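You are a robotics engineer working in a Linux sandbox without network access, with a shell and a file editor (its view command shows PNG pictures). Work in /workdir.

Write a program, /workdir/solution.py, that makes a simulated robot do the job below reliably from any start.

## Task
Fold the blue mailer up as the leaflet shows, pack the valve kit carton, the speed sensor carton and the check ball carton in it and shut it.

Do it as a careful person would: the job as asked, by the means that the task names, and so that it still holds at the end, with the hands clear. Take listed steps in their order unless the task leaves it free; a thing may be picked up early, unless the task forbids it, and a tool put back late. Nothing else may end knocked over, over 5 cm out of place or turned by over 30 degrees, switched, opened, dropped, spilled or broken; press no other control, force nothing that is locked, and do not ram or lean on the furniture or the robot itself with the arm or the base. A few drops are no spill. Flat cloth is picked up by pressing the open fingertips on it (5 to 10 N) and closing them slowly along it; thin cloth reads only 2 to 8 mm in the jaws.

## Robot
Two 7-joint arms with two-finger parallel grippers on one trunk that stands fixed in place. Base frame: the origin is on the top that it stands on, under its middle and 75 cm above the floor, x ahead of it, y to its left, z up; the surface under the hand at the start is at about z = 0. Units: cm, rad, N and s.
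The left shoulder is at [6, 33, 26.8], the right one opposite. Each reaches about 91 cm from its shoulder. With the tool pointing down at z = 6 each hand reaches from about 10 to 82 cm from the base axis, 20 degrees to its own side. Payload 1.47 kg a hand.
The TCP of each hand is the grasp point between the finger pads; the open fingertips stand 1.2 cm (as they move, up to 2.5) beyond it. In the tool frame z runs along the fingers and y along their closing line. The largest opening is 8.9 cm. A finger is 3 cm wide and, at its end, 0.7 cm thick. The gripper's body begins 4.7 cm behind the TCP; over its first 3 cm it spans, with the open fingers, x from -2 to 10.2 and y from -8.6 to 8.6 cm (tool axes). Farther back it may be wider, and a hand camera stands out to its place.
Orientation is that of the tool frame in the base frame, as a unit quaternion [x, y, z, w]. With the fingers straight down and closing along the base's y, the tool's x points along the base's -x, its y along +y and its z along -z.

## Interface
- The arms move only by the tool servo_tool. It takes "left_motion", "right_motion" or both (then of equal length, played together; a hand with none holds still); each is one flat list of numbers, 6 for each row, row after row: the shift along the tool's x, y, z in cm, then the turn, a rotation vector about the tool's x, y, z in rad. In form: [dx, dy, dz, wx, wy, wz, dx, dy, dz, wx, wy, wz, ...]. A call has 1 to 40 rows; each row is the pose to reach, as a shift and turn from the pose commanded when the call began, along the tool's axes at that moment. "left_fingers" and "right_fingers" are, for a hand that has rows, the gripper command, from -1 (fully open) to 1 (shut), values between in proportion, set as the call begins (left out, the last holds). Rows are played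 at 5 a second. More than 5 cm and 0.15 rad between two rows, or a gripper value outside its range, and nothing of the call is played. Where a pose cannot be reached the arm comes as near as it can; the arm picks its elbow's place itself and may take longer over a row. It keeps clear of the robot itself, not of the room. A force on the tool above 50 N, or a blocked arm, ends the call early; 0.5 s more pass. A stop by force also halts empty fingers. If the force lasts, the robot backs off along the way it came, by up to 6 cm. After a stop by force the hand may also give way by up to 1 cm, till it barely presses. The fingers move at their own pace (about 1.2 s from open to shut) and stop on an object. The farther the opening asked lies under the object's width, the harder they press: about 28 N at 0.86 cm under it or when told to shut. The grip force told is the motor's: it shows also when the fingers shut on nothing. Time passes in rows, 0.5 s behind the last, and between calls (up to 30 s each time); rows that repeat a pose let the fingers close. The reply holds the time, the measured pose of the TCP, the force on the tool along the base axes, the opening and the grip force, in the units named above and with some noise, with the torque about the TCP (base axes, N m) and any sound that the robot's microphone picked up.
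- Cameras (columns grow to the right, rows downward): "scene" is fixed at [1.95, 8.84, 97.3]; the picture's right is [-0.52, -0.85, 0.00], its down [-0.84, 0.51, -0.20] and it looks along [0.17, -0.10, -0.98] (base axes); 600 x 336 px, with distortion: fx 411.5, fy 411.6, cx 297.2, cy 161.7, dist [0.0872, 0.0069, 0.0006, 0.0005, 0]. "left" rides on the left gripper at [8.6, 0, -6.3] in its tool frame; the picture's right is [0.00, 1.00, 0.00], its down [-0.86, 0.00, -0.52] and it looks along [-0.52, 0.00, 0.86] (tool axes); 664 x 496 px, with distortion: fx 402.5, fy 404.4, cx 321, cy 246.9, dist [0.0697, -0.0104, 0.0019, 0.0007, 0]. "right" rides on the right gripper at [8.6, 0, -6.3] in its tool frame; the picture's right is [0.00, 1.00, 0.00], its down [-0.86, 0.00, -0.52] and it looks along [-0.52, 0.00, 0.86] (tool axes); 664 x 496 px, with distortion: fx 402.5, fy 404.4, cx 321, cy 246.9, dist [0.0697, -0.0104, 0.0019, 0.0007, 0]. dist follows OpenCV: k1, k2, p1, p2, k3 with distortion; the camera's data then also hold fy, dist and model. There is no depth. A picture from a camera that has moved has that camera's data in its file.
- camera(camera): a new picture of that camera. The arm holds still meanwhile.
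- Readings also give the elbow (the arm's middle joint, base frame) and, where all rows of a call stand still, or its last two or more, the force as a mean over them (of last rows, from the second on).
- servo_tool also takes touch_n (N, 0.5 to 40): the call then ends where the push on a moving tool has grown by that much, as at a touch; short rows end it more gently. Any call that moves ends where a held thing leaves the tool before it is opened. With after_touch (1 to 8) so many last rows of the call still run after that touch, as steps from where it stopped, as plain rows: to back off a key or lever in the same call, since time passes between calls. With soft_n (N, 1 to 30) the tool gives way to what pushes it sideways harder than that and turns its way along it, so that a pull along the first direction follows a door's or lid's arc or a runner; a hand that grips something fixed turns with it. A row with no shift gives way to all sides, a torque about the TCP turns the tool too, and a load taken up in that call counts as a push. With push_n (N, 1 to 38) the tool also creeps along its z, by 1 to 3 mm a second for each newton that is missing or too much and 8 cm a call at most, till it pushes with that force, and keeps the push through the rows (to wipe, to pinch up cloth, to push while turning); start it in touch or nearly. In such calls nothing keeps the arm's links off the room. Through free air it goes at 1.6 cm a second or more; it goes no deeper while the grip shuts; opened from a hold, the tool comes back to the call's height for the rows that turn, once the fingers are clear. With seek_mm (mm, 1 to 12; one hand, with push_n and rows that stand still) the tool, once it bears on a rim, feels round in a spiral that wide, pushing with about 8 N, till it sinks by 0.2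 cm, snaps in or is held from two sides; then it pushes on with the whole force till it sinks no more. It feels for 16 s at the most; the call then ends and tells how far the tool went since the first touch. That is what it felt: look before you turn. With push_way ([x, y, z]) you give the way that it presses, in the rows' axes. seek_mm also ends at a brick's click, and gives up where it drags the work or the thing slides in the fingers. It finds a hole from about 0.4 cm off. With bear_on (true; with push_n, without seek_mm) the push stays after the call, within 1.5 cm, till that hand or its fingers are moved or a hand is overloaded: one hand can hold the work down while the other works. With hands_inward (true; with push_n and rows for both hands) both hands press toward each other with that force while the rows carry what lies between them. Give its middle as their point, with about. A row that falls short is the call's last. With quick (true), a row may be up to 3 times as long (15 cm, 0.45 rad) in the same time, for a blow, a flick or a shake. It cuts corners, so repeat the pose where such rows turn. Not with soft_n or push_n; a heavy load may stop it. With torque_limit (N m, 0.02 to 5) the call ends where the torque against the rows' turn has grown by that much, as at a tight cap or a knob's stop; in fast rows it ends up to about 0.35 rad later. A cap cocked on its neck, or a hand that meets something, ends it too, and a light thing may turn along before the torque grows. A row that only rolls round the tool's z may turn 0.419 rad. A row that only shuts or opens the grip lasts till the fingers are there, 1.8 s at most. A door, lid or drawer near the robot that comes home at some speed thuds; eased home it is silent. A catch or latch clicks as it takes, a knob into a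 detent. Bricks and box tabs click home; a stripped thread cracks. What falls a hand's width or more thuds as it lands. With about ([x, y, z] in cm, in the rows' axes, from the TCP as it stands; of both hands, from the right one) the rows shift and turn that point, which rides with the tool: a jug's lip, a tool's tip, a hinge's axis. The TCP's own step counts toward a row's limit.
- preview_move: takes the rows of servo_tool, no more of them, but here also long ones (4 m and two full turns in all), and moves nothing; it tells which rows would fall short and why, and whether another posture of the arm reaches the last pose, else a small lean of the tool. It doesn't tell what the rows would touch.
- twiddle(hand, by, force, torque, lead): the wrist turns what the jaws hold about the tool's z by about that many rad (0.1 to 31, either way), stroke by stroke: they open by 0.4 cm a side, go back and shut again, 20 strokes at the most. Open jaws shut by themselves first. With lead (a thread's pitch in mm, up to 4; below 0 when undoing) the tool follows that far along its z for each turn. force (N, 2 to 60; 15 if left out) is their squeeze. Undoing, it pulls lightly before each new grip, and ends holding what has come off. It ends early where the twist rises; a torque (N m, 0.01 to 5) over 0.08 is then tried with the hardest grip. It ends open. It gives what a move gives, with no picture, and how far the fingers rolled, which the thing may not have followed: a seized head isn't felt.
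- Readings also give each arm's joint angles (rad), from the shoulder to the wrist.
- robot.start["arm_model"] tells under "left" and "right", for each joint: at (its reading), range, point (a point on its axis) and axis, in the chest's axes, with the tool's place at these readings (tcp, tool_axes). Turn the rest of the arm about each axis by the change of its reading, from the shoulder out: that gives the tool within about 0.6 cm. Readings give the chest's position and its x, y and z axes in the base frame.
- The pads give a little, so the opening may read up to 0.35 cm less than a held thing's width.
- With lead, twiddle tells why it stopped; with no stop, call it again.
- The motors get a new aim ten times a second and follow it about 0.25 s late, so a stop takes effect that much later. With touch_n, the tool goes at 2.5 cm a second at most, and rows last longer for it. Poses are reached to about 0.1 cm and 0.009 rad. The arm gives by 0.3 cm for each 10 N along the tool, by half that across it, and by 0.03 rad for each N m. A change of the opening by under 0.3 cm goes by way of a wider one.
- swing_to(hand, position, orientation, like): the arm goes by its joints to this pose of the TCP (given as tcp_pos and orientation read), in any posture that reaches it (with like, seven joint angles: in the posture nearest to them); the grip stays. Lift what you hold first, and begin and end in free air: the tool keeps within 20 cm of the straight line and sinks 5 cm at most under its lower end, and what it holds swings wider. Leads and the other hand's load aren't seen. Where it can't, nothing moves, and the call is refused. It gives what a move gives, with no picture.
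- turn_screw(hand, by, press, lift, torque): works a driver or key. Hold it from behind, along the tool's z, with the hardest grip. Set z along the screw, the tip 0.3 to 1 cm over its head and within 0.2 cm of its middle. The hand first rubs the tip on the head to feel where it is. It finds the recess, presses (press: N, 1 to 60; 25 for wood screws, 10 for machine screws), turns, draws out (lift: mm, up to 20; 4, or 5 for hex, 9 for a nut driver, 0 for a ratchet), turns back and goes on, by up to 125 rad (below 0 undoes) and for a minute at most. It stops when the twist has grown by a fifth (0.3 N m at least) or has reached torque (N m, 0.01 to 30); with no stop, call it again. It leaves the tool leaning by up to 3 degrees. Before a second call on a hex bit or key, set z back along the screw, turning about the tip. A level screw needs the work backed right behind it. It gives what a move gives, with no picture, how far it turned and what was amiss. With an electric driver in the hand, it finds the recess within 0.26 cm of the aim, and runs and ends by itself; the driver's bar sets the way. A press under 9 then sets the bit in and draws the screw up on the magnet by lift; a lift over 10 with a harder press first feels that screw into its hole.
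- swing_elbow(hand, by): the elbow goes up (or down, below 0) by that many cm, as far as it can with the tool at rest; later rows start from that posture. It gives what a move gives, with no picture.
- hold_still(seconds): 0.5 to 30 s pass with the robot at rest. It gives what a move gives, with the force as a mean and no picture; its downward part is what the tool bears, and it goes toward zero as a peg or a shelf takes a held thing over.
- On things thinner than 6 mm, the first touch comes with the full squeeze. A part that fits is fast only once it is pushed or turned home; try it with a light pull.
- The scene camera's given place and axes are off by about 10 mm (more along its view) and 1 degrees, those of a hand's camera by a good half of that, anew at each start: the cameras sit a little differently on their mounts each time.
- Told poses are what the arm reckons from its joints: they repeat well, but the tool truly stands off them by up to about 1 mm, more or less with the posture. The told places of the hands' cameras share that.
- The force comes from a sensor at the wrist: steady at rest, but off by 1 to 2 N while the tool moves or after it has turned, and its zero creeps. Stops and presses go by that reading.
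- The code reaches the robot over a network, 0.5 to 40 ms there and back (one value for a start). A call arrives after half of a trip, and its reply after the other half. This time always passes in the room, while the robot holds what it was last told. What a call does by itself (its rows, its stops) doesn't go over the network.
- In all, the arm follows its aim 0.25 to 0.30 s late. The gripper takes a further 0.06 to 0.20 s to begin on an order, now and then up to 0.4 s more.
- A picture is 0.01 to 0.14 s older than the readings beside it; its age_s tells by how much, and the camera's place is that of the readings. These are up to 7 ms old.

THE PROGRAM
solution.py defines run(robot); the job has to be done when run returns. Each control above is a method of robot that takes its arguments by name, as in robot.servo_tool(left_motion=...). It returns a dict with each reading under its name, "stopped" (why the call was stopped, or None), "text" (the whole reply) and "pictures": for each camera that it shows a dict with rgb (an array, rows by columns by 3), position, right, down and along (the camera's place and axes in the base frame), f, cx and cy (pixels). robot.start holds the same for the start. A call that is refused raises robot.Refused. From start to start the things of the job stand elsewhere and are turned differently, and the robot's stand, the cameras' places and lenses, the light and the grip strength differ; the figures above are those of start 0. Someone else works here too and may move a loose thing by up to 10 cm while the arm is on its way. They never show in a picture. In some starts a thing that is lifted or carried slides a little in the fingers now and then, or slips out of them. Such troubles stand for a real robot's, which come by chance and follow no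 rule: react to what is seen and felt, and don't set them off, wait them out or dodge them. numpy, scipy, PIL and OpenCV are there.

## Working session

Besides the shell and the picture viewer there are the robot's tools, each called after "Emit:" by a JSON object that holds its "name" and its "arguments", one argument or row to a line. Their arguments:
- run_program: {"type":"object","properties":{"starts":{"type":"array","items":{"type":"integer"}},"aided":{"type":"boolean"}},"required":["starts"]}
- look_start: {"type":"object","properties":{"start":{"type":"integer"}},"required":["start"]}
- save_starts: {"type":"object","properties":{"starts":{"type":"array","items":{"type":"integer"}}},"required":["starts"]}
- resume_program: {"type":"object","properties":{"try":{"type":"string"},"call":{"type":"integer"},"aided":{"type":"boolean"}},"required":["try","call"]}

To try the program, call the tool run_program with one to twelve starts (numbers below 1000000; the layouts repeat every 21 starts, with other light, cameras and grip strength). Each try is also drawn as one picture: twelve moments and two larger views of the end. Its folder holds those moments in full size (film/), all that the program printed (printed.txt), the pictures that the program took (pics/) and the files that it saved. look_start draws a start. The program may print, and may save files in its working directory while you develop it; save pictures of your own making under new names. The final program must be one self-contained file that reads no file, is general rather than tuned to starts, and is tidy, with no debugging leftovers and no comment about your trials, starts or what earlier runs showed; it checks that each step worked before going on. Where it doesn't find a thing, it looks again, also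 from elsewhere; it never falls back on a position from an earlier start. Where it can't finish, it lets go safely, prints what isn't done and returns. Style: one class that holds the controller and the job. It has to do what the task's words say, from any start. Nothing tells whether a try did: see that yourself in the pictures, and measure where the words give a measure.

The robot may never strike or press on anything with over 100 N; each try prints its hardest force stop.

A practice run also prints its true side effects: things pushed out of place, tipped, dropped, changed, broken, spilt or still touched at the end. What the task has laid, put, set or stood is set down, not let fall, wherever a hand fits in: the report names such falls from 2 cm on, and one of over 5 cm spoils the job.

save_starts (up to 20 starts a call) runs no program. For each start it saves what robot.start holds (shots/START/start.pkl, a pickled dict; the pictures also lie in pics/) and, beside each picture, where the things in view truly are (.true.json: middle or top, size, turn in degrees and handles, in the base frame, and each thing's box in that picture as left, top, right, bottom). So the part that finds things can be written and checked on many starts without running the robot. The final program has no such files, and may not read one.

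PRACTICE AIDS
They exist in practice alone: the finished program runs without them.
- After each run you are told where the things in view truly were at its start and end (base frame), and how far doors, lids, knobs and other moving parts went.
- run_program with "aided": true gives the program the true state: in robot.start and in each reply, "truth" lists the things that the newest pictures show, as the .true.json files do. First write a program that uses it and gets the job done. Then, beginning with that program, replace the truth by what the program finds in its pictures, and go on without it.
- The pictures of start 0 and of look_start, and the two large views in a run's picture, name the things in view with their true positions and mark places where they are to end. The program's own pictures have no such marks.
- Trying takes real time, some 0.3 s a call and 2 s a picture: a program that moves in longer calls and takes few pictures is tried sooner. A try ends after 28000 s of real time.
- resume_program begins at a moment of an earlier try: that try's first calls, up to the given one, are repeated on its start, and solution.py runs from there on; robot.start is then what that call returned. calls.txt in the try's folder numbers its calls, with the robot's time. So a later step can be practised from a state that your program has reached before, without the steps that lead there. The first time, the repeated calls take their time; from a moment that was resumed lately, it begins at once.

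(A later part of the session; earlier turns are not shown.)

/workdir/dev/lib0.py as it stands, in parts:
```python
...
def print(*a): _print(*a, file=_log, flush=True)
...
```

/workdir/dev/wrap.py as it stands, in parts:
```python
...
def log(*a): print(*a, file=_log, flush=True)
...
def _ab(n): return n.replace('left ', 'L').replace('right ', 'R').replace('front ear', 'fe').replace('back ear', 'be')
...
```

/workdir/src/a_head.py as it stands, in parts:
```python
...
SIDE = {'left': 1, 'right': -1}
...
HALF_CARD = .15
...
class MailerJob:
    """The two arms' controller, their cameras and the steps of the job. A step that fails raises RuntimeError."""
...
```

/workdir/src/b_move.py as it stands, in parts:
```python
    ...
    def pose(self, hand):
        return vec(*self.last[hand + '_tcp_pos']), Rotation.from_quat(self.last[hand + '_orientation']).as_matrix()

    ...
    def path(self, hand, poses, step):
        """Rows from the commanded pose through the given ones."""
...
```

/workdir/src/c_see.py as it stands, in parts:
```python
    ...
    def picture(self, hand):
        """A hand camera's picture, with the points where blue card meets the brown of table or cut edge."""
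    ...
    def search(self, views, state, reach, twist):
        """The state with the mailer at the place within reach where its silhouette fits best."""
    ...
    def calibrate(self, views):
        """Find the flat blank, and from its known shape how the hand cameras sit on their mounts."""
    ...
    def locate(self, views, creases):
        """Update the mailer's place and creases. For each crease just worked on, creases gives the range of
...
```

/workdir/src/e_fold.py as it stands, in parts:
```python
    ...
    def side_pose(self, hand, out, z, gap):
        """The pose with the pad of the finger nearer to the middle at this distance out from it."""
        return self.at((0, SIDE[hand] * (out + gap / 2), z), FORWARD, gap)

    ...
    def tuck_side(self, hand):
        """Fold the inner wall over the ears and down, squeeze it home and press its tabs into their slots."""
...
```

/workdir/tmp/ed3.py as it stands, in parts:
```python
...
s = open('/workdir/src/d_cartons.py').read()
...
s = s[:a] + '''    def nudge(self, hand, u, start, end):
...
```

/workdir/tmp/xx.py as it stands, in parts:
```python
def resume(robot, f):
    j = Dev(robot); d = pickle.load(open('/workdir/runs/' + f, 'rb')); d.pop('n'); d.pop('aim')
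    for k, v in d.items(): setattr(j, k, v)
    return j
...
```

```bash
cd /workdir && ls runs/089_start104/pics | grep png | sed -n 26,45p | tr '\n' ' '; grep -n "locate" runs/089_start104/log.txt | sed -n 9,24p | cut -c1-230; sed -n 1,140p src/c_see.py
```

```text
140_left.png 148_left.png 154_right.png 160_left.png 166_left.png 171_left.png 177_left.png 183_right.png 189_right.png 195_right.png 202_scene.png 204_scene.png 206_scene.png 209_right.png 214_scene.png 218_left.png 220_scene.png 222_scene.png 223_right.png 227_scene.png 129:* 118 locate OK [132   7] [25.27  1.09 -0.94] err [0.1 0.1] front 83, back 83/83?, lid 2?, flap 5/4?, Lfe -11/-10, Lbe -11/-11, Rfe -27/-10?, Rbe -13/-11?
135:* 123 locate OK [173   7] [25.31  1.18 -1.02] err [0.14 0.28] front 83, back 83?, lid 1/1?, flap 5/4?, Lfe -11/-10?, Lbe -11, Rfe -14/-10, Rbe -11/-11
141:* 129 locate OK [110   5] [25.03 -5.14  0.1 ] err [0.07 0.16] front 90/90, back 81/80?, lid 1/1?, flap 5?, Lfe -11/-10, Lbe -11, Rfe -14/-10?, Rbe -11/-10?
146:* 134 locate OK [112   7] [25.02 -5.23 -0.07] err [0.01 0.07] front 90/90, back 78/77?, lid -1?, flap 5?, Lfe -11/-10, Lbe 73/73, Rfe -14/-10?, Rbe -11/-10?
151:* 139 locate OK [103   3] [25.1  -5.27  0.01] err [0.1  0.03] front 91/90, back 77/76?, lid -2?, flap 5?, Lfe 77/77, Lbe 73/73, Rfe -14/-10?, Rbe -10/-10?
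157:* 144 locate OK [105   2] [25.08 -5.31 -0.01] err [ 0.08 -0.01] front 84, back 76?, lid -1/1?, flap 5/4?, Lfe 76/77, Lbe 73/73, Rfe -14/-10?, Rbe -11
163:* 150 locate OK [109  10] [24.88  5.13 -0.04] err [0.08 0.1 ] front 91/91, back 76/75?, lid 0/1?, flap 5?, Lfe 76/77?, Lbe 73/73?, Rfe -11/-10, Rbe -11
168:* 155 locate OK [92  9] [24.82  5.24 -0.02] err [0.03 0.24] front 91/91, back 76/75?, lid -0?, flap 5?, Lfe 76/77?, Lbe 73/73?, Rfe -11/-10, Rbe 74/75
173:* 160 locate OK [91  6] [24.84  5.21 -0.01] err [0.04 0.21] front 91/91, back 76/75?, lid -1?, flap 5?, Lfe 76/77?, Lbe 73/73?, Rfe 78/78, Rbe 74/75
187:* 173 locate OK [90  5] [29.09  4.89  0.09] err [ 0.12 -0.01] front 91/90, back 74/74?, lid -2/0?, flap 5?, Lfe 76/77?, Lbe 73/73?, Rfe 80/79, Rbe 75, Router 16
196:* 182 locate OK [69  0] [28.94  5.06  0.28] err [0.02 0.09] front 76/76?, back 75/74?, lid -2/0?, flap 5/4?, Lfe 76/77?, Lbe 74/73, Rfe 80?, Rbe 75?, Router 16?
201:* 187 locate OK [81  2] [29.39  4.39  2.02] err [ 0.18 -0.02] front 76/75?, back 74/72?, lid -3/0?, flap 5?, Lfe 76/85?, Lbe 74/86?, Rfe 80, Rbe 74, Router 19
234:* 219 locate OK [95  6] [28.3  -4.99 -0.21] err [-0.01  0.05] front 87/87, back 86/84?, lid -3/0?, flap 5?, Lfe 77, Lbe 72, Louter 25, Rfe 90/90?, Rbe 90/90?, Router 90/90?, Rstrip 82/81?, Rinner 98/100?
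256:* 241 locate OK [114   6] [25.13  0.08 -0.07] err [0.13 0.11] front 86/86, back 84/84?, lid -1/0?, flap 5/4?, Lfe 90?, Lbe 90?, Louter 90, Lstrip 82/81, Linner 98?, Rfe 90/89?, Rbe 90/89?, Router 90/90, Rstrip 82/81, Rinner 98
274:* 258 locate OK [105   5] [25.08 -0.03  0.08] err [0.09 0.07] front 86/86, back 84/84?, lid -0/0?, flap 5/4?, Lfe 90/89?, Lbe 90?, Louter 90, Lstrip 82/81, Linner 98/98?, Rfe 90/89?, Rbe 90/89?, Router 90/90, Rstrip 82/81, Rin
280:* 264 locate OK [106   3] [25.05 -0.01  0.09] err [ 0.05 -0.01] front 86/86, back 84/84?, lid 0/0?, flap 5/4?, Lfe 90/89?, Lbe 90?, Louter 90, Lstrip 82/81, Linner 98/98?, Rfe 90/89?, Rbe 90?, Router 90, Rstrip 82/81, Rinner 9
    # ---------------------------------------------------------------- seeing

    def picture(self, hand):
        """A hand camera's picture, with the points where blue card meets the brown of table or cut edge."""
        view = dict(self.robot.camera(camera=hand)['pictures'][hand], hand=hand)
        colour = cv2.GaussianBlur(view['rgb'].astype(np.float32), (0, 0), .9)
        red, blue = colour[..., 0], colour[..., 2]
        table = blue < .75 * red - 4
        if table.mean() > .05:
            blue = blue * np.clip(.52 / np.median(blue[table] / red[table]), .8, 1.1)
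        blueness = view['blueness'] = np.maximum((blue - red) / (blue + red + 12), np.minimum(18 - red, -1) / 120)
        card = (blueness > 0).astype(np.uint8)
        rows, columns = np.nonzero((card - cv2.erode(card, np.ones((3, 3), np.uint8)))[4:-4, 4:-4])
        pixels = np.stack([columns, rows], 1) + 4.
        smooth = cv2.GaussianBlur(np.clip(blueness, -.3, .3), (0, 0), 1.6)
        slope = np.stack([self.sample(np.gradient(smooth, axis=axis), pixels) for axis in (1, 0)], 1)
        out = -slope / (np.linalg.norm(slope, axis=1, keepdims=True) + 1e-9)
        profile = self.sample(blueness, pixels[:, None] + np.arange(-3, 5)[:, None] * out[:, None])
        crisp = (profile[:, :2].min(1) > .2) & (profile[:, 5:].min(1) < -.15)
        crossing = np.clip(profile[:, 3] / np.maximum(profile[:, 3] - profile[:, 4], 1e-3), 0, 1.5)
        view['edge'], view['edge out'] = (pixels + crossing[:, None] * out)[crisp], out[crisp]
        return view

    @staticmethod
    def sample(image, pixels):
        """The image's values at these pixels; 0 outside it."""
        flat = pixels.reshape(-1, 2).astype(np.float32)
        padded = np.concatenate([flat, np.zeros((1024 - len(flat) % 1024, 2), np.float32)]).reshape(-1, 1024, 2)
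        return cv2.remap(image, padded, None, cv2.INTER_LINEAR).ravel()[:len(flat)].reshape(pixels.shape[:-1])

    @staticmethod
    def eye(view, state):
        """Where the camera truly is and how it is turned."""
        error = [state[name] for name in MOUNT[view['hand']]]
        axes = np.stack([view['right'], view['down'], view['along']], 1)
        return view['position'] + axes @ error[:3], axes @ turn(*error[3:])

    def project(self, view, state, points):
        position, axes = self.eye(view, state)
        ahead = (points - position) @ axes
        depth = np.maximum(ahead[..., 2], .1)
        x, y = np.clip(ahead[..., 0] / depth, -1.5, 1.5), np.clip(ahead[..., 1] / depth, -1.5, 1.5)
        k1, k2, p1, p2, k3 = view['dist']
        square = x * x + y * y
        gain = 1 + square * (k1 + square * (k2 + square * k3))
        return np.stack([view['f'] * (x * gain + 2 * p1 * x * y + p2 * (square + 2 * x * x)) + view['cx'],
                         view['fy'] * (y * gain + 2 * p2 * x * y + p1 * (square + 2 * y * y)) + view['cy']], -1)

    def unproject(self, view, pixels, height):
        """The points at this height that the pixels show."""
        position, axes = self.eye(view, self.state)
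        lens = np.array([[view['f'], 0, view['cx']], [0, view['fy'], view['cy']], [0, 0, 1]])
        flat = cv2.undistortPoints(pixels.reshape(-1, 1, 2).astype(float), lens, np.array(view['dist'])).reshape(-1, 2)
        rays = np.c_[flat, np.ones(len(flat))] @ axes.T
        return position + rays * (height - position[2]) / np.minimum(rays[:, 2:], -1e-3)

    @staticmethod
    def panel_poses(state):
        """Axes and origins that take each panel from the flat blank to where it is."""
        poses = {'base': (turn(0, 0, state['yaw']), vec(state['x'], state['y'], HALF_CARD))}
        for name, (parent, crease, out, _) in list(PANELS.items())[1:]:
            axes, origin = poses[parent]
            fold = turn(out[1] * state[name], -out[0] * state[name], 0)
            poses[name] = axes @ fold, origin + axes @ (vec(*crease, 0) - fold @ vec(*crease, 0))
        return [np.array(column) for column in zip(*poses.values())]

    def place(self, state, panel, points):
        axes, origins = self.panel_poses(state)
        return np.einsum('nij,nj->ni', axes[panel], points) + origins[panel]

    def outline(self, view, state):
        """Which points of the card's rim the view should show; for these, their place on the panel,
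        the way outwards across the line of sight, and whether no card lies behind."""
        axes, origins = self.panel_poses(state)
        position, _ = self.eye(view, state)
        eyes = np.einsum('kji,kj->ki', axes, position - origins)

        def cards_on_the_way(points):
            """Per panel, how far in front of each point the line of sight meets it."""
            rays = np.einsum('kji,nj->kni', axes, self.place(state, RIM_PANEL, points) - position)
            share = -eyes[:, None, 2] / (rays[..., 2] + 1e-9)
            crossing = eyes[:, None, :2] + share[..., None] * rays[..., :2]
            cell = np.clip(np.round(crossing * 10 + 300), 0, 599).astype(int)
            met = (PANEL_MAP[cell[..., 0], cell[..., 1]] == np.arange(len(PANELS))[:, None]) & (share > 0)
            return np.where(met, (1 - share) * distance, -np.inf)

        sight = eyes[RIM_PANEL] - RIM_POINT
        distance = np.linalg.norm(sight, axis=1)
        sight /= distance[:, None]
        out = np.cross(sight, np.cross(RIM_OUT, (0, 0, 1)))
        out /= np.linalg.norm(out, axis=1, keepdims=True) + 1e-9
        out *= np.sign((out * RIM_OUT).sum(1, keepdims=True))
        points = RIM_POINT + HALF_CARD * np.where(RIM_CREASE[:, None], out, np.sign(sight) * (0, 0, 1))
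        others = np.arange(len(PANELS))[:, None] != RIM_PANEL
        hidden = ((cards_on_the_way(points) > .5) & others).any(0)
        free = ~((cards_on_the_way(points + .4 * out) > -np.inf) & others).any(0)
        cut_shows = ~RIM_CREASE & ((sight * RIM_OUT).sum(1) * 2 * HALF_CARD * view['f'] / distance > 2.5)
        pixels = self.project(view, state, self.place(state, RIM_PANEL, points))
        framed = ((pixels > 4) & (pixels < np.array(view['blueness'].shape[::-1]) - 5)).all(1)
        buried = np.array([name in self.locked and name.endswith(('ear', 'inner')) for name in PANELS])[RIM_PANEL]
        shown = framed & ~hidden & ~buried & (free | cut_shows) & (abs(sight[:, 2]) > .08)
        return shown, points[shown], out[shown], free[shown]

    def votes(self, view, state, points, out, width):
        """For each point of an outline: 1 with card inside and table outside, -1 against that, else 0."""
        inside, outside = (self.sample(view['blueness'], self.project(view, state, points + way * width * out))
                           for way in (-1, 1))
        return ((inside > .2) & (outside < -.15)).astype(int) - ((inside < -.15) | (outside > .3))

    def silhouette(self, view, state):
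        shown, points, out, free = self.outline(view, state)
        inner, outer = (self.place(state, RIM_PANEL[shown][free], p[free]) for p in (points, points + out))
        return RIM_PANEL[shown][free], inner, outer - inner

    def agreement(self, views, state):
        """Per panel, how many points of the silhouette the pictures confirm, and how many they deny."""
        counts = np.zeros((2, len(PANELS)))
        for view in views:
            panel, points, out = self.silhouette(view, state)
            votes = self.votes(view, state, points, out, .3)
            counts += [np.bincount(panel, votes == vote, len(PANELS)) for vote in (1, -1)]
        return counts

    def search(self, views, state, reach, twist):
        """The state with the mailer at the place within reach where its silhouette fits best."""
        shifts = np.stack(np.meshgrid(*(np.arange(-r, r + .1) for r in reach), [0.]), -1).reshape(-1, 1, 3)
        yaws = np.arange(-twist, twist + .1, 3)
        centre = vec(state['x'], state['y'], 0)
        score = np.zeros((len(yaws), len(shifts)))
        flat = not any(state[name] > 10 for name in CREASES)
        for view in views:
            if flat:
                points = self.place(state, RIM_PANEL, RIM_POINT)[~RIM_CREASE]
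                out = RIM_OUT[~RIM_CREASE] @ turn(0, 0, state['yaw']).T
            else:
                _, points, out = self.silhouette(view, state)
            some = slice(None, None, 1 + len(points) // 90)
            for k, yaw in enumerate(yaws):
                twisted = turn(0, 0, yaw).T
                shifted = centre + (points[some] - centre) @ twisted + shifts
```

```bash
cd /workdir && sed -n 141,344p src/c_see.py; python3 - <<'E'
from PIL import Image
a=[Image.open(f'runs/088_start104/pics/{n}.png') for n in ('191_right','196_right','208_right','220_right')]
b=[Image.open(f'runs/089_start104/pics/{n}.png') for n in ('189_right','195_right','209_right','223_right')]
W=Image.new('RGB',(664*4,496*2))
for i,x in enumerate(a): W.paste(x,(664*i,0))
for i,x in enumerate(b): W.paste(x,(664*i,496))
W.resize((1860,695)).save('tmp/m1.png')
E
```

```text
                votes = self.votes(view, state, shifted, out[some] @ twisted, .9)
                score[k] += np.where(votes < 0, -.3, votes).sum(1)
        k, n = np.unravel_index(score.argmax(), score.shape)
        return dict(state, x=state['x'] + shifts[n, 0, 0], y=state['y'] + shifts[n, 0, 1], yaw=state['yaw'] + yaws[k])

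    def matches(self, view, state, window):
        """Pair the rim with the picture's edges up to window cm away. Returns each pair's panel, trust and
        miss, and a function that tells how far across the edge another state moves the rim's points."""
        shown, points, out, _ = self.outline(view, state)

        def image(values, shift=0.):
            return self.project(view, values, self.place(values, RIM_PANEL[shown], points + shift))

        if not shown.any() or not len(view['edge']):
            return np.zeros(0, int), np.zeros(0), np.zeros(0), lambda values: np.zeros(0)
        pixels = image(state)
        across = (image(state, .1 * out) - pixels) * 10
        normal = (image(state, .1 * np.cross(RIM_OUT[shown], (0, 0, 1))) - pixels) @ [[0, 1], [-1, 0]]
        normal /= np.linalg.norm(normal, axis=1, keepdims=True) + 1e-9
        normal *= np.sign((normal * across).sum(1, keepdims=True))
        scale = np.maximum((normal * across).sum(1), 3)
        spread = 2.2 * window * np.median(scale)
        edges = cKDTree(np.c_[view['edge'], spread * view['edge out']])
        distance, nearest = edges.query(np.c_[pixels, spread * normal])
        miss = ((view['edge'][nearest] - pixels) * normal).sum(1) / scale
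        trust = np.clip(1 - (miss / window) ** 2, 0, 1) ** 2 * (distance < 1.3 * window * scale + 2)
        return RIM_PANEL[shown], trust, miss, lambda values: ((image(values) - pixels) * normal).sum(1) / scale

    def support(self, views, state, window=.3):
        """Per panel, how many points of its rim lie on edges in the pictures."""
        pairs = [self.matches(view, state, window)[:2] for view in views]
        return dict(zip(PANELS, sum(np.bincount(panel, trust, len(PANELS)) for panel, trust in pairs)))

    def fit(self, views, state, doubt):
        """The state with the values named in doubt moved till the card's edges lie on those in the pictures."""
        names, state = list(doubt), dict(state)
        prior, weight = vec(*(state[name] for name in names)), np.diag(1 / vec(*doubt.values()) ** 2)
        for window in (1.5, 1.5, 1., 1., .6, .6, .35, .35, .22, .22):
            matrix, pull = weight.copy(), weight @ (prior - [state[name] for name in names])
            for view in views:
                _, trust, miss, shift = self.matches(view, state, window)
                slopes = np.stack([shift({**state, name: state[name] + .01}) * 100 for name in names], 1)
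                weighted = slopes.T * trust / max(.2, window / 2) ** 2
                matrix += weighted @ slopes
                pull += weighted @ miss
            for name, change in zip(names, np.linalg.solve(matrix, pull)):
                state[name] += change
        return state

    def fits(self, views, state):
        confirmed, denied = self.agreement(views, state).sum(1)
        return confirmed >= 20 and denied <= .25 * confirmed

    def calibrate(self, views):
        """Find the flat blank, and from its known shape how the hand cameras sit on their mounts."""
        mounts = MOUNT['left'] + MOUNT['right']
        state = self.search(views[-2:], {**self.state, 'x': 12, 'y': 0, 'yaw': 0}, (14, 30), 36)
        doubt = {'x': 9, 'y': 9, 'yaw': 20, **dict.fromkeys(mounts, .6)}
        state = self.fit(views, {**state, **dict.fromkeys(mounts, 0.)}, doubt)
        found = all(self.fits(views[k:k + 2], state) or not self.agreement(views[k:k + 2], state)[1].any()
                    for k in range(0, len(views), 2)) and self.fits(views, state)
        if found:
            self.state = state
        return found

    def sweep(self, views, state, doubt, ranges):
        """The state with each crease that is named in ranges at the angle that the pictures bear out best."""
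        for name, (low, high) in ranges.items():
            options = [state] + [{**state, name: angle} for angle in np.arange(low, high + 1, 3.)]
            scores = [sum(self.support(views, option, .45).values()) for option in options]
            if max(scores) > scores[0] + 3:
                state = self.fit(views, options[int(np.argmax(scores))], {**doubt, name: 8})
        return state

    def locate(self, views, creases):
        """Update the mailer's place and creases. For each crease just worked on, creases gives the range of
        angles it may have. Returns whether the pictures bear the result out."""
        doubt = {name: 8 if name in creases else 3 for name in CREASES
                 if name in creases or self.state[name] and name not in self.locked}
        doubt.update(x=1.5, y=1.5, yaw=5)
        near = self.fit(views, self.state, doubt)
        state = self.sweep(views, near, doubt, creases)
        if not self.fits(views, state):
            state = near
        if not self.fits(views, state):
            far = self.fit(views, self.search(views, self.state, (12, 12), 24), doubt)
            state = self.sweep(views, far, doubt, creases)
        if not self.fits(views, state):
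            denied = [name for name, count in zip(CREASES, self.agreement(views, near)[1, 1:]) if count > 2]
            loose = {name: (near[name] - 45, near[name] + 45) for name in denied if name not in self.locked}
            state = self.sweep(views, near, doubt, loose)
        if not self.fits(views, state):
            return False
        self.state = state
        return True

    def look(self, hand, point=None, axes=None, creases=None):
        """Locate the mailer from a point in its frame, or from where the hand is; failing that, from higher up."""
        if point is not None:
            self.go(hand, self.at(point, axes), step=3)
            self.unwind(hand)
        for shift in ((0, 0, 5), (-3, 3 * SIDE[hand], 5), None):
            if self.locate([self.picture(hand)], creases or {}):
                return
            if shift:
                self.by(hand, *shift)
        raise RuntimeError('the mailer is not to be found')

    @staticmethod
    def colours(view):
        """Where a picture has the cartons' yellow, pale and red, and how bright it is, against the table's brown."""
        colour = cv2.GaussianBlur(view['rgb'].astype(np.float32), (0, 0), .8) + 6
        brown = view['blueness'] < -.15
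        table = np.median(colour[brown], 0) if brown.mean() > .03 else vec(150, 115, 75)
        red, green, blue = np.moveaxis(np.log(colour / table), 2, 0)
        return ((blue - green < -.55) & (red - green < .2) & (green > -.7),
                (blue - green > .22) & (view['blueness'] < .2) & (blue > -.3),
                (red - green > .45) & (red > -1.3), green)

    def spot_in_tray(self, view, name):
        """The points, as u and v, that a carton covers in that part of the tray which the front wall leaves in view."""
        grid = np.stack(np.meshgrid(np.arange(-2.7, 5.3, .1), np.arange(-8.5, 8.6, .1), [2.05]), -1)[:, :, 0]
        origin, frame = self.frame()
        pixels = self.project(view, self.state, origin + grid @ frame.T)

        def patch(mask):
            mask = cv2.morphologyEx(mask, cv2.MORPH_OPEN, np.ones((3, 3)))
            joined = cv2.dilate(mask, np.ones((7, 7)))
            outlines, _ = cv2.findContours(joined, cv2.RETR_EXTERNAL, cv2.CHAIN_APPROX_SIMPLE)
            if outlines:
                mask &= cv2.drawContours(np.zeros_like(mask), [max(outlines, key=cv2.contourArea)], 0, 1, -1)
                cv2.fillConvexPoly(mask, cv2.convexHull(cv2.findNonZero(mask)), 1)
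            return mask

        yellow, pale, red = (self.sample(mask.astype(np.uint8), pixels) for mask in self.colours(view)[:3])
        yellow, red = patch(yellow), patch(red)
        patches = {'valve kit': yellow, 'speed sensor': patch(pale & ~yellow & ~red), 'check ball': red}
        return grid[patches[name] > 0, :2]

    def spot_cartons(self, view):
        """The cartons that a picture shows whole: per name its place, bearing, size as it lies and misfit."""
        yellows, pales, reds, green = self.colours(view)
        blues = view['blueness'] > .2
        ground = ((view['blueness'] < -.15) & ~reds & ~yellows & ~pales) | blues
        found = {}
        for mask in (reds, yellows, pales, reds | yellows | pales, yellows | pales | (green > .3)):
            mask = cv2.morphologyEx(mask.astype(np.uint8), cv2.MORPH_CLOSE, np.ones((5, 5), np.uint8))
            mask = cv2.morphologyEx(mask, cv2.MORPH_OPEN, np.ones((3, 3), np.uint8))
            for contour in cv2.findContours(mask, cv2.RETR_EXTERNAL, cv2.CHAIN_APPROX_SIMPLE)[0]:
                hull = cv2.convexHull(contour)
                left, top, width, height = cv2.boundingRect(hull)
                if (not 200 < cv2.contourArea(hull) < 60000 or min(left, top) < 2
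                        or left + width > mask.shape[1] - 2 or top + height > mask.shape[0] - 2):
                    continue
                region = cv2.fillConvexPoly(np.zeros_like(mask), hull, 1)
                ring = cv2.dilate(region, np.ones((15, 15), np.uint8)) > cv2.dilate(region, np.ones((5, 5), np.uint8))
                region = region > 0
                if ground[ring].mean() < .6 or mask[region].mean() < .5 or blues[region].mean() > .1:
                    continue
                name = ('check ball' if reds[region].mean() > .05 else
                        'valve kit' if yellows[region].mean() > .02 else 'speed sensor')
                if name == 'speed sensor':      # glare washes the print out: then only the place tells what it is
                    place = self.unproject(view, hull, 1.)[:, :2].mean(0)
                    known = [key for key, carton in self.cartons.items() if np.linalg.norm(carton['place'] - place) < 2]
                    if np.ptp(np.percentile(green[region], (8, 90))) < .3:
                        name = known[0] if known else None
                carton = name and self.fit_carton(view, hull.reshape(-1, 2), CARTONS[name])
                if carton and carton['misfit'] < found.get(name, {'misfit': .16})['misfit']:
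                    found[name] = carton
        return found

    def fit_carton(self, view, hull, size):
        """The block of this size, lying flat or on its long side, whose picture best fills the hull.
        Its sides may be too dark to count, so the hull may end anywhere between top and foot."""
        centre, sides, angle = cv2.minAreaRect(self.unproject(view, hull, size[2] / 2)[:, :2].astype(np.float32))
        if not (-8 < centre[0] < 55 and abs(centre[1]) < 66 and .7 * size[0] < max(sides) < 2 * size[0]):
            return None
        ways = np.array(polar(np.arange(0, 360, 15)))
        reach = (hull @ ways).max(0) + .5
        pixel = np.linalg.norm(vec(*centre, 0) - view['position']) / view['f']
        corners = np.array(list(itertools.product((-.5, .5), (-.5, .5), (0, 1))))
        options = []
        for lying, handicap in ((vec(*size), 0), (vec(size[0], size[2], size[1]), .12)):
            def misses(place):
                points = (corners * lying) @ turn(0, 0, place[2]).T + vec(place[0], place[1], 0)
                spans = self.project(view, self.state, points) @ ways
                return (np.clip(reach, spans[1::2].max(0), spans.max(0)) - reach) * pixel

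            for yaw in (angle, angle + 90):
                best = least_squares(misses, [*centre, yaw], x_scale=[1, 1, 20], max_nfev=15)
                options.append({'place': best.x[:2], 'yaw': best.x[2], 'size': lying,
                                'misfit': np.sqrt(np.mean(best.fun ** 2)) + handicap})
        return min(options, key=lambda option: option['misfit'])

    def note_cartons(self, views):
        """Remember where these pictures show the cartons best. Returns the names of those seen."""
        best = {}
        for view in views:
            for name, carton in self.spot_cartons(view).items():
                if name not in best or carton['misfit'] < best[name]['misfit']:
                    best[name] = carton
        self.cartons.update(best)
        return set(best)
```

View /workdir/tmp/m1.png

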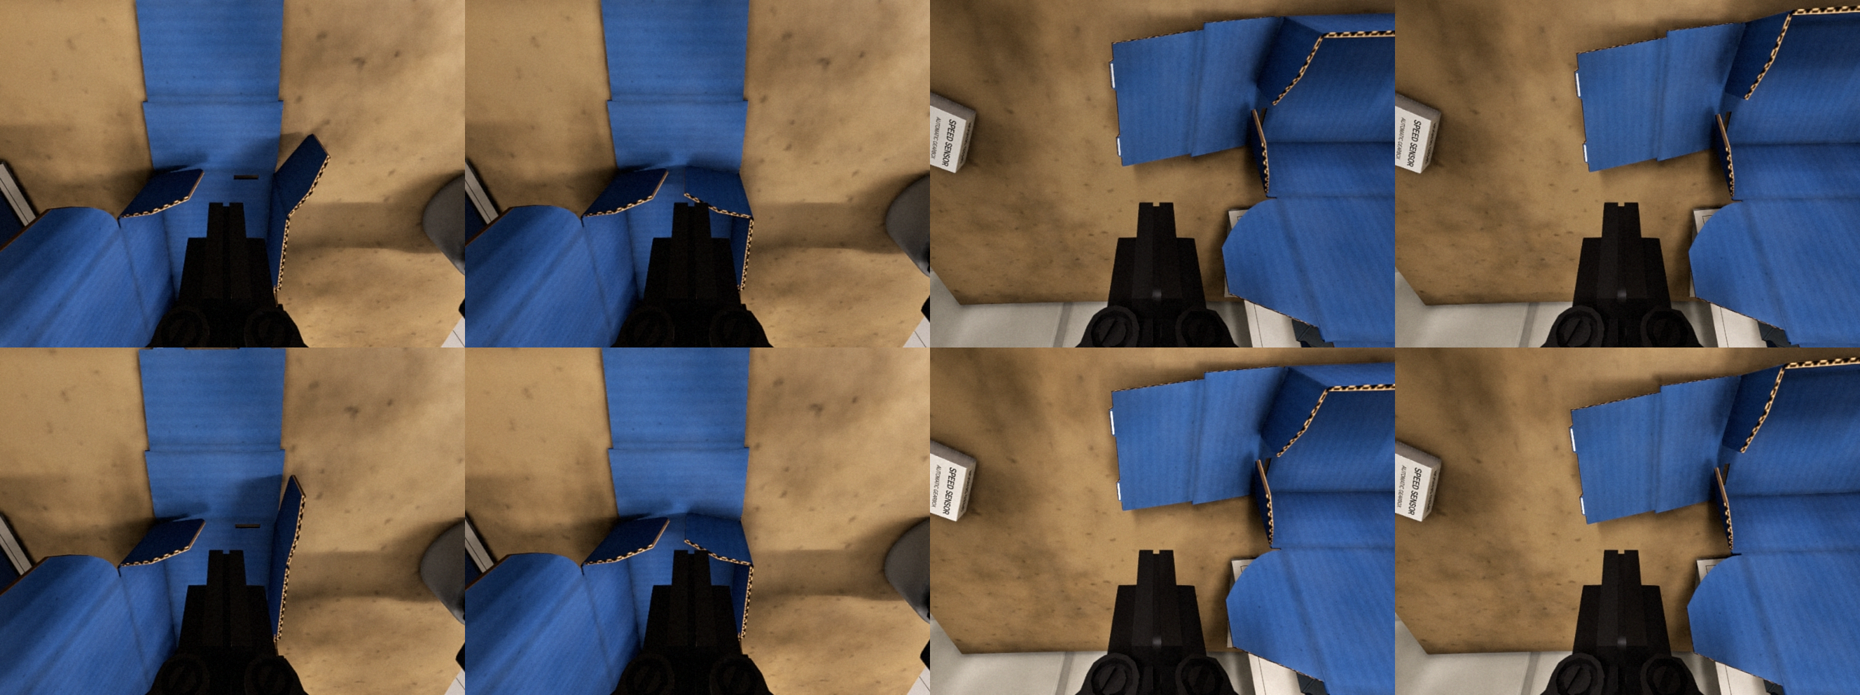

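```bash
cd /workdir && cat runs/088_start104/pics/220_right.json | head -c 900; echo; cat > dev/off.py <<'E'
import sys, json, pickle, numpy as np
from PIL import Image
sys.path.insert(0,'/workdir/tmp')
import os
src=''.join(open('/workdir/src/'+f).read() for f in sorted(os.listdir('/workdir/src')) if f.endswith('.py'))
exec(compile(src,'sol','exec'))
class Fake:
    def __init__(s): s.start={h+k:v for h in SIDE for k,v in (('_tcp_pos',[0,0,0]),('_orientation',[0,1,0,0]))}
    def camera(s,camera): return {'pictures':{camera:s.next}}
def load(j,run,name):
    d=json.load(open(f'/workdir/runs/{run}/pics/{name}.json'))
    d={k:(np.array(v) if isinstance(v,list) and k!='dist' else v) for k,v in d.items()}
    d['rgb']=np.array(Image.open(f'/workdir/runs/{run}/pics/{name}.png').convert('RGB'))
    if 'f' not in d: d['f']=d['fx']
    j.robot.next=d
    return j.picture(name.split('_')[1])
def show(j): print({k:round(float(v),1) for k,v in j.state.items() if v and 'camera' not in k})
E
cat > tmp/o1.py <<'E'
exec(open('/workdir/dev/off.py').read())
j=MailerJob(Fake()); R='088_start104'
v=[load(j,R,n) for n in '064_left 065_right 068_left 069_right 071_left 072_right'.split()]
print(j.calibrate(v)); show(j)
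j.state.update({'x':29,'y':5,'yaw':0,'front':90,'back':75,'lid':-1,'flap':5,'left front ear':77,'left back ear':73,'right front ear':78,'right back ear':74,'right outer':23})
print(j.locate([load(j,R,'208_right')],{'right outer':(0,45),'back':(60,92)})); show(j)
j.state['front']=np.clip(j.state['back']+1.5,70,77)
print(j.locate([load(j,R,'216_left')],{})); show(j)
print(j.locate([load(j,R,'220_right')],{})); show(j)
pickle.dump({'state':j.state,'cartons':{},'packed':[],'aim':0,'locked':set(),'n':0},open('/workdir/runs/088_start104/s183.pkl','wb'))
E
python3 tmp/o1.py
```

```text
{"position": [18.57, -13.84, 24.95], "right": [0.0036, 1.0, 0.0065], "down": [0.7976, -0.0067, 0.6032], "along": [0.6032, 0.003, -0.7976], "f": 402.5, "cx": 321.0, "cy": 246.9, "fy": 404.4, "dist": [0.0697, -0.0104, 0.0019, 0.0007, 0], "model": "radial", "age_s": 0.046}
True
{'x': 8.0, 'y': 5.1, 'yaw': -0.4}
True
{'x': 29.0, 'y': 4.9, 'yaw': -0.3, 'front': 89.5, 'back': 74.8, 'lid': -2.4, 'flap': 5.0, 'left front ear': 77.0, 'left back ear': 73.0, 'right front ear': 79.4, 'right back ear': 74.0, 'right outer': 21.1}
True
{'x': 29.1, 'y': 4.9, 'yaw': -0.1, 'front': 76.3, 'back': 75.1, 'lid': -2.4, 'flap': 5.0, 'left front ear': 77.0, 'left back ear': 76.9, 'right front ear': 79.4, 'right back ear': 74.0, 'right outer': 21.1}
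True
{'x': 29.3, 'y': 4.9, 'yaw': 0.6, 'front': 75.9, 'back': 75.1, 'lid': -3.2, 'flap': 5.0, 'left front ear': 77.0, 'left back ear': 76.9, 'right front ear': 79.6, 'right back ear': 73.9, 'right outer': 21.2}
```

```bash
cd /workdir && cat > dev/x.py <<'E'
def allt(j):
    for c in ('scene','left','right'): j.robot.camera(camera=c)
    T=j.robot.T; m=T['blue mailer']
    log('   T', m['centre'], m['yaw'], ', '.join('%s %.0f' % (_ab(n), T[n]['now']) for n in T if 'now' in T[n]))
def run(robot):
    j = resume(robot, '088_start104/s183.pkl'); j.peek=()
    log(robot.start['text'])
    allt(j)
    j.state.update({'right outer': 88., 'right strip': 6., 'right inner': 6., 'front':87., 'back':85.})
    j.aim['right'] = j.side_pose('right', 10 + HALF_CARD, 11.8, 5.8); log(j.aim['right'][0], j.pose('right')[0])
    play = j.play
    def p(*a, **k):
        r = play(*a, **k)
        if j.robot.n < 40: allt(j)
        return r
    j.play = p
    j.tuck_side('right')
E
dev/xb
```

```text
(no output)
```

Emit:
{"name": "resume_program", "arguments": {
  "try": "088_start104",
  "call": 187,
  "aided": true
}}

```text
start 104: the program crashed; ended at 478 s after 80 calls; force stops 1, the hardest at 50 N; side effects: parts mailer right back ear is still touched; parts mailer left back ear is still touched; picture: runs/090_start104/film.png
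truly, at the start (base frame, cm): blue mailer middle [8.0, 16.7, 0.2], turned -98.0 degrees; valve kit carton middle [24.2, 47.5, 0.9], turned -54.0 degrees; blue mailer inside top [8.4, 16.7, 0.3], turned -98.0 degrees; speed sensor carton middle [34.9, -1.3, 0.9], turned 91.0 degrees; check ball carton middle [31.2, -11.4, 0.8], turned 122.0 degrees; leaflet middle [50.6, 16.9, 13.3], turned -83.0 degrees; blue mailer tuck flap middle [32.7, 13.4, 0.2], turned to 0.0 degrees (shut 90.0, open 0.0); blue mailer right lid wing middle [23.4, 4.0, 0.2], turned to 0.0 degrees (shut 90.0, open 0.0); blue mailer lid middle [24.8, 14.4, 0.2], turned to 0.0 degrees (shut 90.0, open 0.0); blue mailer left lid wing middle [26.2, 24.9, 0.2], turned to 0.0 degrees (shut 90.0, open 0.0); blue mailer left back ear middle [17.9, 26.9, 0.2], turned to -0.0 degrees (shut 90.0, open 0.0); blue mailer back wall middle [16.5, 15.6, 0.2], turned to -0.0 degrees (shut 90.0, open 0.0); blue mailer right back ear middle [14.8, 4.3, 0.2], turned to -0.0 degrees (shut 90.0, open 0.0); blue mailer left inner wall middle [10.6, 36.0, 0.2], turned to -0.0 degrees (shut 90.0, open 0.0); blue mailer left wall top middle [10.1, 32.6, 0.2], turned to -0.0 degrees (shut 90.0, open 0.0); blue mailer left outer wall middle [9.7, 29.1, 0.2], turned to 0.0 degrees (shut 90.0, open 0.0)
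truly, at the end (base frame, cm): blue mailer middle [29.1, 5.2, 0.2], turned -92.0 degrees; valve kit carton middle [24.2, 47.5, 0.9], turned -54.0 degrees; blue mailer inside top [29.5, 5.1, 0.3], turned -92.0 degrees; blue mailer left back ear middle [32.6, 13.9, 3.3], turned to 92.5 degrees (shut 90.0, open 0.0); blue mailer left front ear middle [25.9, 15.2, 3.4], turned to 66.9 degrees (shut 90.0, open 0.0); blue mailer left outer wall middle [29.6, 17.7, 0.2], turned to 0.3 degrees (shut 90.0, open 0.0); blue mailer right back ear middle [32.0, -4.5, 3.3], turned to 77.5 degrees (shut 90.0, open 0.0); blue mailer right front ear middle [25.3, -4.2, 3.4], turned to 78.4 degrees (shut 90.0, open 0.0); blue mailer right inner wall middle [28.5, -9.2, 4.7], turned to 71.9 degrees (shut 90.0, open 0.0); blue mailer right lid wing middle [34.7, -5.6, 11.7], turned to 0.2 degrees (shut 90.0, open 0.0); blue mailer left wall top middle [29.7, 21.1, 0.2], turned to -0.0 degrees (shut 90.0, open 0.0); blue mailer right outer wall middle [28.6, -7.3, 0.8], turned to 12.7 degrees (shut 90.0, open 0.0); blue mailer right wall top middle [28.5, -10.5, 1.8], turned to 35.3 degrees (shut 90.0, open 0.0); blue mailer back wall middle [34.7, 4.9, 3.3], turned to 86.5 degrees (shut 90.0, open 0.0); blue mailer left lid wing middle [35.5, 15.4, 11.7], turned to 0.2 degrees (shut 90.0, open 0.0); blue mailer front wall middle [23.4, 5.4, 3.3], turned to 83.7 degrees (shut 90.0, open 0.0)
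truly, parts that move: blue mailer tuck flap turns from 90 (shut) to 0 (open) degrees: 0 at the start, 0 to 89.4 on the way, 3.9 at the end; blue mailer right lid wing turns from 90 (shut) to 0 (open) degrees: 0 at the start, 0 to 0.7 on the way, 0.2 at the end; blue mailer lid turns from 90 (shut) to 0 (open) degrees: 0 at the start, -0.3 to 4.1 on the way, 0.5 at the end; blue mailer left lid wing turns from 90 (shut) to 0 (open) degrees: 0 at the start, 0 to 0.7 on the way, 0.2 at the end; blue mailer left back ear turns from 90 (shut) to 0 (open) degrees: -0 at the start, -29.6 to 148.5 on the way, 92.5 at the end; blue mailer back wall turns from 90 (shut) to 0 (open) degrees: -0 at the start, -0.1 to 148.2 on the way, 86.5 at the end; blue mailer right back ear turns from 90 (shut) to 0 (open) degrees: -0 at the start, -29.6 to 148.3 on the way, 77.5 at the end; blue mailer left inner wall turns from 90 (shut) to 0 (open) degrees: -0 at the start, -0 to -0 on the way, -0 at the end
Traceback (most recent call last):
  File "solution.py", line 1610, in run
    j.tuck_side('right')
    ~~~~~~~~~~~^^^^^^^^^
  File "solution.py", line 1275, in tuck_side
    raise RuntimeError(f'the tabs of the {hand} side wall did not click home')
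RuntimeError: the tabs of the right side wall did not click home
```

```bash
cd /workdir && cat runs/090_start104/log.txt | sed -E 's/<[^ ]*//; s/ +/ /g' | cut -c1-230 | head -48
```

```text
t: 397.2
left_tcp_pos: [29.5, 13.84, 3.4]
left_orientation: [-0.002, 0.998, -0.001, 0.065]
left_ft_force: [-3.3, -1.0, 7.7]
left_moment: [0.22, -0.28, 0.06]
left_finger_gap: 0.3
left_finger_force: 24.7
left_joint angles: [1.967, -0.602, -1.45, 2.813, -1.237, 0.703, -1.531]
left_elbow: [17.02, 45.81, 51.29]
right_tcp_pos: [29.33, -8.01, 14.16]
right_orientation: [-0.006, 0.999, 0.003, 0.051]
right_ft_force: [-2.9, 3.0, 2.6]
right_moment: [-0.55, -0.37, -0.11]
right_finger_gap: 5.77
right_finger_force: 0.1
right_joint angles: [1.363, -0.408, -0.517, 2.676, -0.384, 0.792, -2.012]
right_elbow: [7.01, -40.8, 55.48]
left joints allow a turn about the tool's z of: [1.571, -5.061]
chest position: [-0.01, -0.0, 26.8]
chest axes: [[1.0, 0.0, 0.0001], [0.0, 1.0, 0.0], [-0.0001, 0.0, 1.0]]
stops so far: 1, the hardest at 50 N
 T [29.1, 5.0, 0.2] -91.0 Lfe 76, Louter 0, Rinner 6, Lstrip -0, back 86, Lwing 0, front 76, Linner -0, Router 87, Rfe 88, lid 0, Lbe 92, Rwing 0, Rstrip 7
[29.24 -8.15 13.91] [29.33 -8.01 14.16]
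 4 tuck_side:1251 r [ 0.09 -7.58 7.45] F [-3. 4. 5.] g 5.77 ERR 0.4/1 J[ 1.45 -0.12 -0.52 2.6 -0.24 0.59 -2.03] 
 T [29.1, 5.1, 0.2] -92.0 Lfe 76, Louter 0, Rinner 16, Lstrip -0, back 86, Lwing 0, front 76, Linner -0, Router 89, Rfe 95, lid 0, Lbe 92, Rwing 0, Rstrip 68
 8 tuck_side:1252 r [ 0.06 -6.95 4.85] F [-3. 3. 5.] g 5.81 ERR 0.4/1 J[ 1.46 -0.01 -0.51 2.6 -0.17 0.49 -2.06] 
 T [29.1, 5.1, 0.2] -92.0 Lfe 76, Louter 0, Rinner 50, Lstrip -0, back 86, Lwing 0, front 76, Linner -0, Router 90, Rfe 97, lid 0, Lbe 92, Rwing 0, Rstrip 67
 12 tuck_side:1253 r [ 0.06 -7.09 4.8 ] F [-3. 2. 3.] g 4.4 
 T [29.1, 5.1, 0.2] -92.0 Lfe 76, Louter 0, Rinner 56, Lstrip -0, back 86, Lwing 0, front 76, Linner -0, Router 90, Rfe 96, lid 0, Lbe 92, Rwing 0, Rstrip 65
 16 grip:245 r [ 0.08 -7.08 4.81] F [-3. 2. 3.] g 4.4 
 T [29.1, 5.1, 0.2] -92.0 Lfe 76, Louter 0, Rinner 56, Lstrip -0, back 86, Lwing 0, front 76, Linner -0, Router 90, Rfe 97, lid 0, Lbe 92, Rwing 0, Rstrip 65
 20 tuck_side:1257 r [ 0.04 -7.18 3.23] F [-3. 3. 2.] g 4.37 stopped in row 6 (right hand): the held thing left the tool; the commanded pose is now the measured one
 21 tuck_side:1257 r [ 0.08 -8.67 1.46] F [-2. 7. 5.] g 4.37 ERR 0.4/1 J[ 1.43 0.06 -0.51 2.67 -0.14 0.35 -2.09] 
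 T [29.2, 4.9, 0.2] -91.0 Lfe 76, Louter 0, Rinner 102, Lstrip -0, back 86, Lwing 0, front 77, Linner -0, Router 89, Rfe 89, lid 0, Lbe 91, Rwing 0, Rstrip 57
 T [29.2, 4.9, 0.2] -91.0 Lfe 76, Louter 0, Rinner 102, Lstrip -0, back 86, Lwing 0, front 77, Linner -0, Router 89, Rfe 89, lid 0, Lbe 91, Rwing 0, Rstrip 57
 28 tuck_side:1258 r [ 0.17 -8.96 1.19] F [-0. 3. 3.] g 0.96 
 T [29.3, 4.9, 0.2] -91.0 Lfe 76, Louter 0, Rinner 122, Lstrip -0, back 86, Lwing 0, front 77, Linner -0, Router 90, Rfe 90, lid 0, Lbe 90, Rwing 0, Rstrip 58
 32 grip:245 r [ 0.17 -8.94 1.18] F [0. 3. 3.] g 0.96 
 T [29.3, 4.9, 0.2] -90.0 Lfe 75, Louter 0, Rinner 122, Lstrip -0, back 86, Lwing 0, front 78, Linner -0, Router 90, Rfe 90, lid 0, Lbe 90, Rwing 0, Rstrip 58
 36 grip:245 r [ 0.06 -8.81 1.29] F [-2. 6. 3.] g 3.07 
 T [29.3, 4.8, 0.2] -90.0 Lfe 74, Louter 0, Rinner 118, Lstrip -0, back 86, Lwing 0, front 78, Linner -0, Router 90, Rfe 90, lid 0, Lbe 90, Rwing 0, Rstrip 47
 40 tuck_side:1261 r [-0.07 -8.97 8.11] F [-3. 3. 3.] g 3.0 
 41 grip:245 r [-0.07 -8.96 8.05] F [-3. 4. 3.] g 0.0 
 42 trace:305 r [-0.1 -8.82 7.4 ] F [-3. 3. 3.] g 0.0 
 43 lift:253 r [-0.07 -8.67 7.23] F [-1. 0. 2.] g 0.0 stopped in row 6 (right hand): TOUCH was asked; the commanded pose now lies on the row's line, as far along as
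 44 lift:253 r [-0.06 -8.83 8.73] F [-0. -0. 0.] g 0.0 
 45 trace:305 r [-0.03 -8.92 7.38] F [-0. -0. -0.] g 0.0 
 46 lift:253 r [-0.05 -8.37 7.16] F [-1. -1. 2.] g 0.0 stopped in row 9 (right hand): TOUCH was asked; the commanded pose now lies on the row's line, as far along as
```

```bash
cd /workdir && python3 - <<'E'
import glob,re
for f in sorted(glob.glob('runs/0[78]*_start*/log.txt')):
    L=open(f).read().split('\n')
    i=[k for k,l in enumerate(L) if l.startswith('===== 8')]
    if not i: continue
    j=[k for k,l in enumerate(L) if l.startswith('===== 9')]
    S=L[i[0]:j[0] if j else None]
    p=[k for k,l in enumerate(S) if 'plough_side' in l]
    if not p or not f[5:8]>='083': continue
    pin=[l for l in S[:p[0]] if ' l [' in l][-1]
    loc=[l for l in S[:p[0]] if l.startswith('*')]
    err=re.search(r'err \[([^\]]*)\]',loc[-2]); fb=re.search(r'front \S+ back \S+',loc[-2])
    lifts=[l for l in S[p[-1]:p[-1]+6] if ' l [' in l or '~' in l]
    last=[l for l in lifts if '~' in l]
    fr=last and (re.findall(r'front \d+',last[-1])+re.findall(r'back \d+',last[-1]))
    ln=[l for l in lifts if ' l [' in l][-1]
    ears=re.findall(r'L[fb]e \S+',loc[-1])
    presses=sum('tuck_side' in l and 'lift' in l for l in S)//2
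    print(f[5:17].strip('/l'), re.search(r'\[[^\]]*\]',pin).group(0), re.search(r'g \S+',pin).group(0), 'e',err and err.group(1), fb and fb.group(0), *ears, '->', re.search(r'\[[^\]]*\] F \[[^\]]*\]',ln).group(0), fr, presses, 'OK' if j else 'FAIL')
E
```

```text
083_start75 [0.29 8.87 1.73] g 0.33 e -0.    0.03 front 77/77?, back 74/74?, Lfe 79/86?, Lbe 77/87?, -> [0.45 9.28 0.7 ] F [-2.  1.  9.] ['front 88', 'back 85'] 1 OK
083_start76 [0.18 8.77 1.97] g 0.37 e 0.11 0.11 front 76/78?, back 74?, Lfe 76/86?, Lbe 77/86?, -> [0.2  9.24 0.95] F [ 1. -1. 13.] ['front 88', 'back 84'] 1 OK
083_start77 [0.3  8.97 1.9 ] g 0.32 e -0.03  0.19 front 77/78?, back 76?, Lfe 76/88?, Lbe 79/89?, -> [0.35 9.02 0.9 ] F [-1.  2.  9.] ['front 89', 'back 84'] 1 OK
083_start78 [0.32 8.86 1.83] g 0.31 e 0.01 0.21 front 77/77?, back 76/74?, Lfe 79/87?, Lbe 74/87?, -> [0.36 9.3  0.97] F [-1.  3.  4.] ['front 86', 'back 83'] 1 OK
083_start79 [0.23 8.82 1.87] g 0.3 e 0.08 0.07 front 77/78?, back 76?, Lfe 78/88?, Lbe 78/88?, -> [0.43 9.16 0.88] F [-1.  0.  8.] ['front 89', 'back 84'] 1 OK
083_start80 [0.29 8.72 2.01] g 0.33 e 0. 0. front 78/77, back 75?, Lfe 79/87?, Lbe 78/88?, -> [0.5  9.27 1.04] F [ 4. -0.  8.] ['front 88', 'back 84'] 1 OK
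083_start81 [-0.03  8.85  1.9 ] g 0.33 e  0.01 -0.07 front 76/77?, back 75?, Lfe 77/89?, Lbe 78/89?, -> [-0.01  9.09  0.92] F [-4.  2.  7.] ['front 88', 'back 85'] 1 OK
083_start82 [0.46 8.95 1.88] g 0.32 e  0.03 -0.05 front 75/75?, back 74?, Lfe 78/87?, Lbe 75/88?, -> [0.44 9.22 0.77] F [-2.  1.  9.] ['front 88', 'back 86'] 1 OK
083_start83 [0.49 9.07 1.86] g 0.32 e 0.06 0.21 front 77/76?, back 76?, Lfe 77/87?, Lbe 78/88?, -> [0.61 9.18 0.83] F [-2.  2.  8.] ['front 88', 'back 86'] 1 OK
083_start84 [0.32 9.05 1.69] g 0.33 e  0.04 -0.02 front 77/77?, back 75?, Lfe 78/88?, Lbe 77/88?, -> [0.44 9.12 0.75] F [-1.  1.  8.] ['front 88', 'back 84'] 1 OK
083_start85 [0.24 8.75 1.87] g 0.32 e 0.11 0.05 front 78/78, back 75/74?, Lfe 78/88?, Lbe 77/88?, -> [0.54 9.09 0.97] F [-2.  3.  9.] ['front 88', 'back 84'] 1 OK
083_start86 [0.4  8.81 1.84] g 0.33 e 0.01 0.01 front 77/77?, back 76?, Lfe 79/86?, Lbe 77/87?, -> [0.42 9.16 0.89] F [-1.  0. 13.] ['front 88', 'back 84'] 1 OK
087_start87 [0.35 8.94 1.88] g 0.32 e  0.01 -0.02 front 77/77, back 75/74?, Lfe 80/88?, Lbe 77/89?, -> [0.49 9.11 0.86] F [-0.  1. 10.] [] 1 OK
087_start88 [0.3  9.02 1.85] g 0.32 e 0.05 0.11 front 76/76?, back 75?, Lfe 78/87?, Lbe 76/88?, -> [0.21 9.16 0.86] F [-0.  1.  9.] [] 1 OK
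087_start89 [0.41 8.7  1.98] g 0.32 e  0.15 -0.08 front 77/77?, back 77?, Lfe 78/85?, Lbe 79/87?, -> [0.43 9.18 1.05] F [-1.  2. 10.] [] 1 OK
087_start90 [0.49 9.02 1.92] g 0.33 e 0.07 0.04 front 77/77?, back 76?, Lfe 76/86?, Lbe 77/87?, -> [0.56 9.19 0.92] F [1. 3. 8.] [] 1 OK
087_start91 [0.38 8.79 1.94] g 0.33 e 0.03 0.03 front 76/77?, back 75/74?, Lfe 76/87?, Lbe 78/88?, -> [0.6  9.1  0.95] F [-1.  2.  9.] [] 1 OK
087_start92 [0.16 8.86 1.99] g 0.32 e 0.03 0.02 front 77/77?, back 74/74?, Lfe 79/88?, Lbe 74/88?, -> [0.25 9.15 1.03] F [-1.  5. 11.] [] 1 OK
087_start93 [0.23 8.89 1.87] g 0.31 e 0.03 0.01 front 77/78?, back 74?, Lfe 76/88?, Lbe 75/88?, -> [0.34 9.08 0.88] F [-1.  2.  8.] [] 1 OK
087_start94 [0.27 9.   1.88] g 0.32 e 0.05 0.19 front 76/76?, back 75?, Lfe 77/86?, Lbe 77/87?, -> [0.36 9.38 0.82] F [-1.  1.  8.] [] 1 OK
087_start95 [0.04 8.88 1.89] g 0.32 e 0.05 0.06 front 77/78?, back 76?, Lfe 78/89?, Lbe 76/89?, -> [0.23 9.12 0.88] F [-2.  2.  9.] [] 1 OK
087_start96 [0.22 8.71 1.98] g 0.36 e -0.01  0.12 front 77/78?, back 75/73?, Lfe 77/86?, Lbe 75/86?, -> [0.5  9.37 1.01] F [-4.  3. 10.] [] 1 OK
087_start97 [0.15 8.75 1.98] g 0.41 e -0.02  0.12 front 76/77?, back 76?, Lfe 76/82?, Lbe 76/82?, -> [0.16 9.62 1.07] F [-1.  1.  9.] [] 1 OK
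087_start98 [-0.06  8.87  1.95] g 0.32 e -0.04  0.02 front 77/78?, back 76?, Lfe 78/88?, Lbe 76/88?, -> [0.   9.05 0.93] F [-3.  2. 10.] [] 1 OK
089_start103 [0.23 8.8  2.  ] g 0.32 e 0.07 0.11 front 76/76?, back 74/74?, Lfe 78/87?, Lbe 77/88?, -> [0.31 9.19 0.83] F [-0.  3.  8.] ['front 88', 'back 86'] 1 OK
089_start104 [0.24 8.68 2.06] g 0.37 e 0.02 0.09 front 76/76?, back 75/74?, Lfe 76/85?, Lbe 74/86?, -> [0.06 9.35 1.09] F [-2.  2. 10.] ['front 86', 'back 83'] 1 OK
089_start109 [0.37 8.88 2.  ] g 0.32 e  0.01 -0.01 front 76/76?, back 75/73?, Lfe 80/86?, Lbe 77/87?, -> [0.3  9.2  0.79] F [-3.  1. 12.] ['front 89', 'back 86'] 1 OK
```

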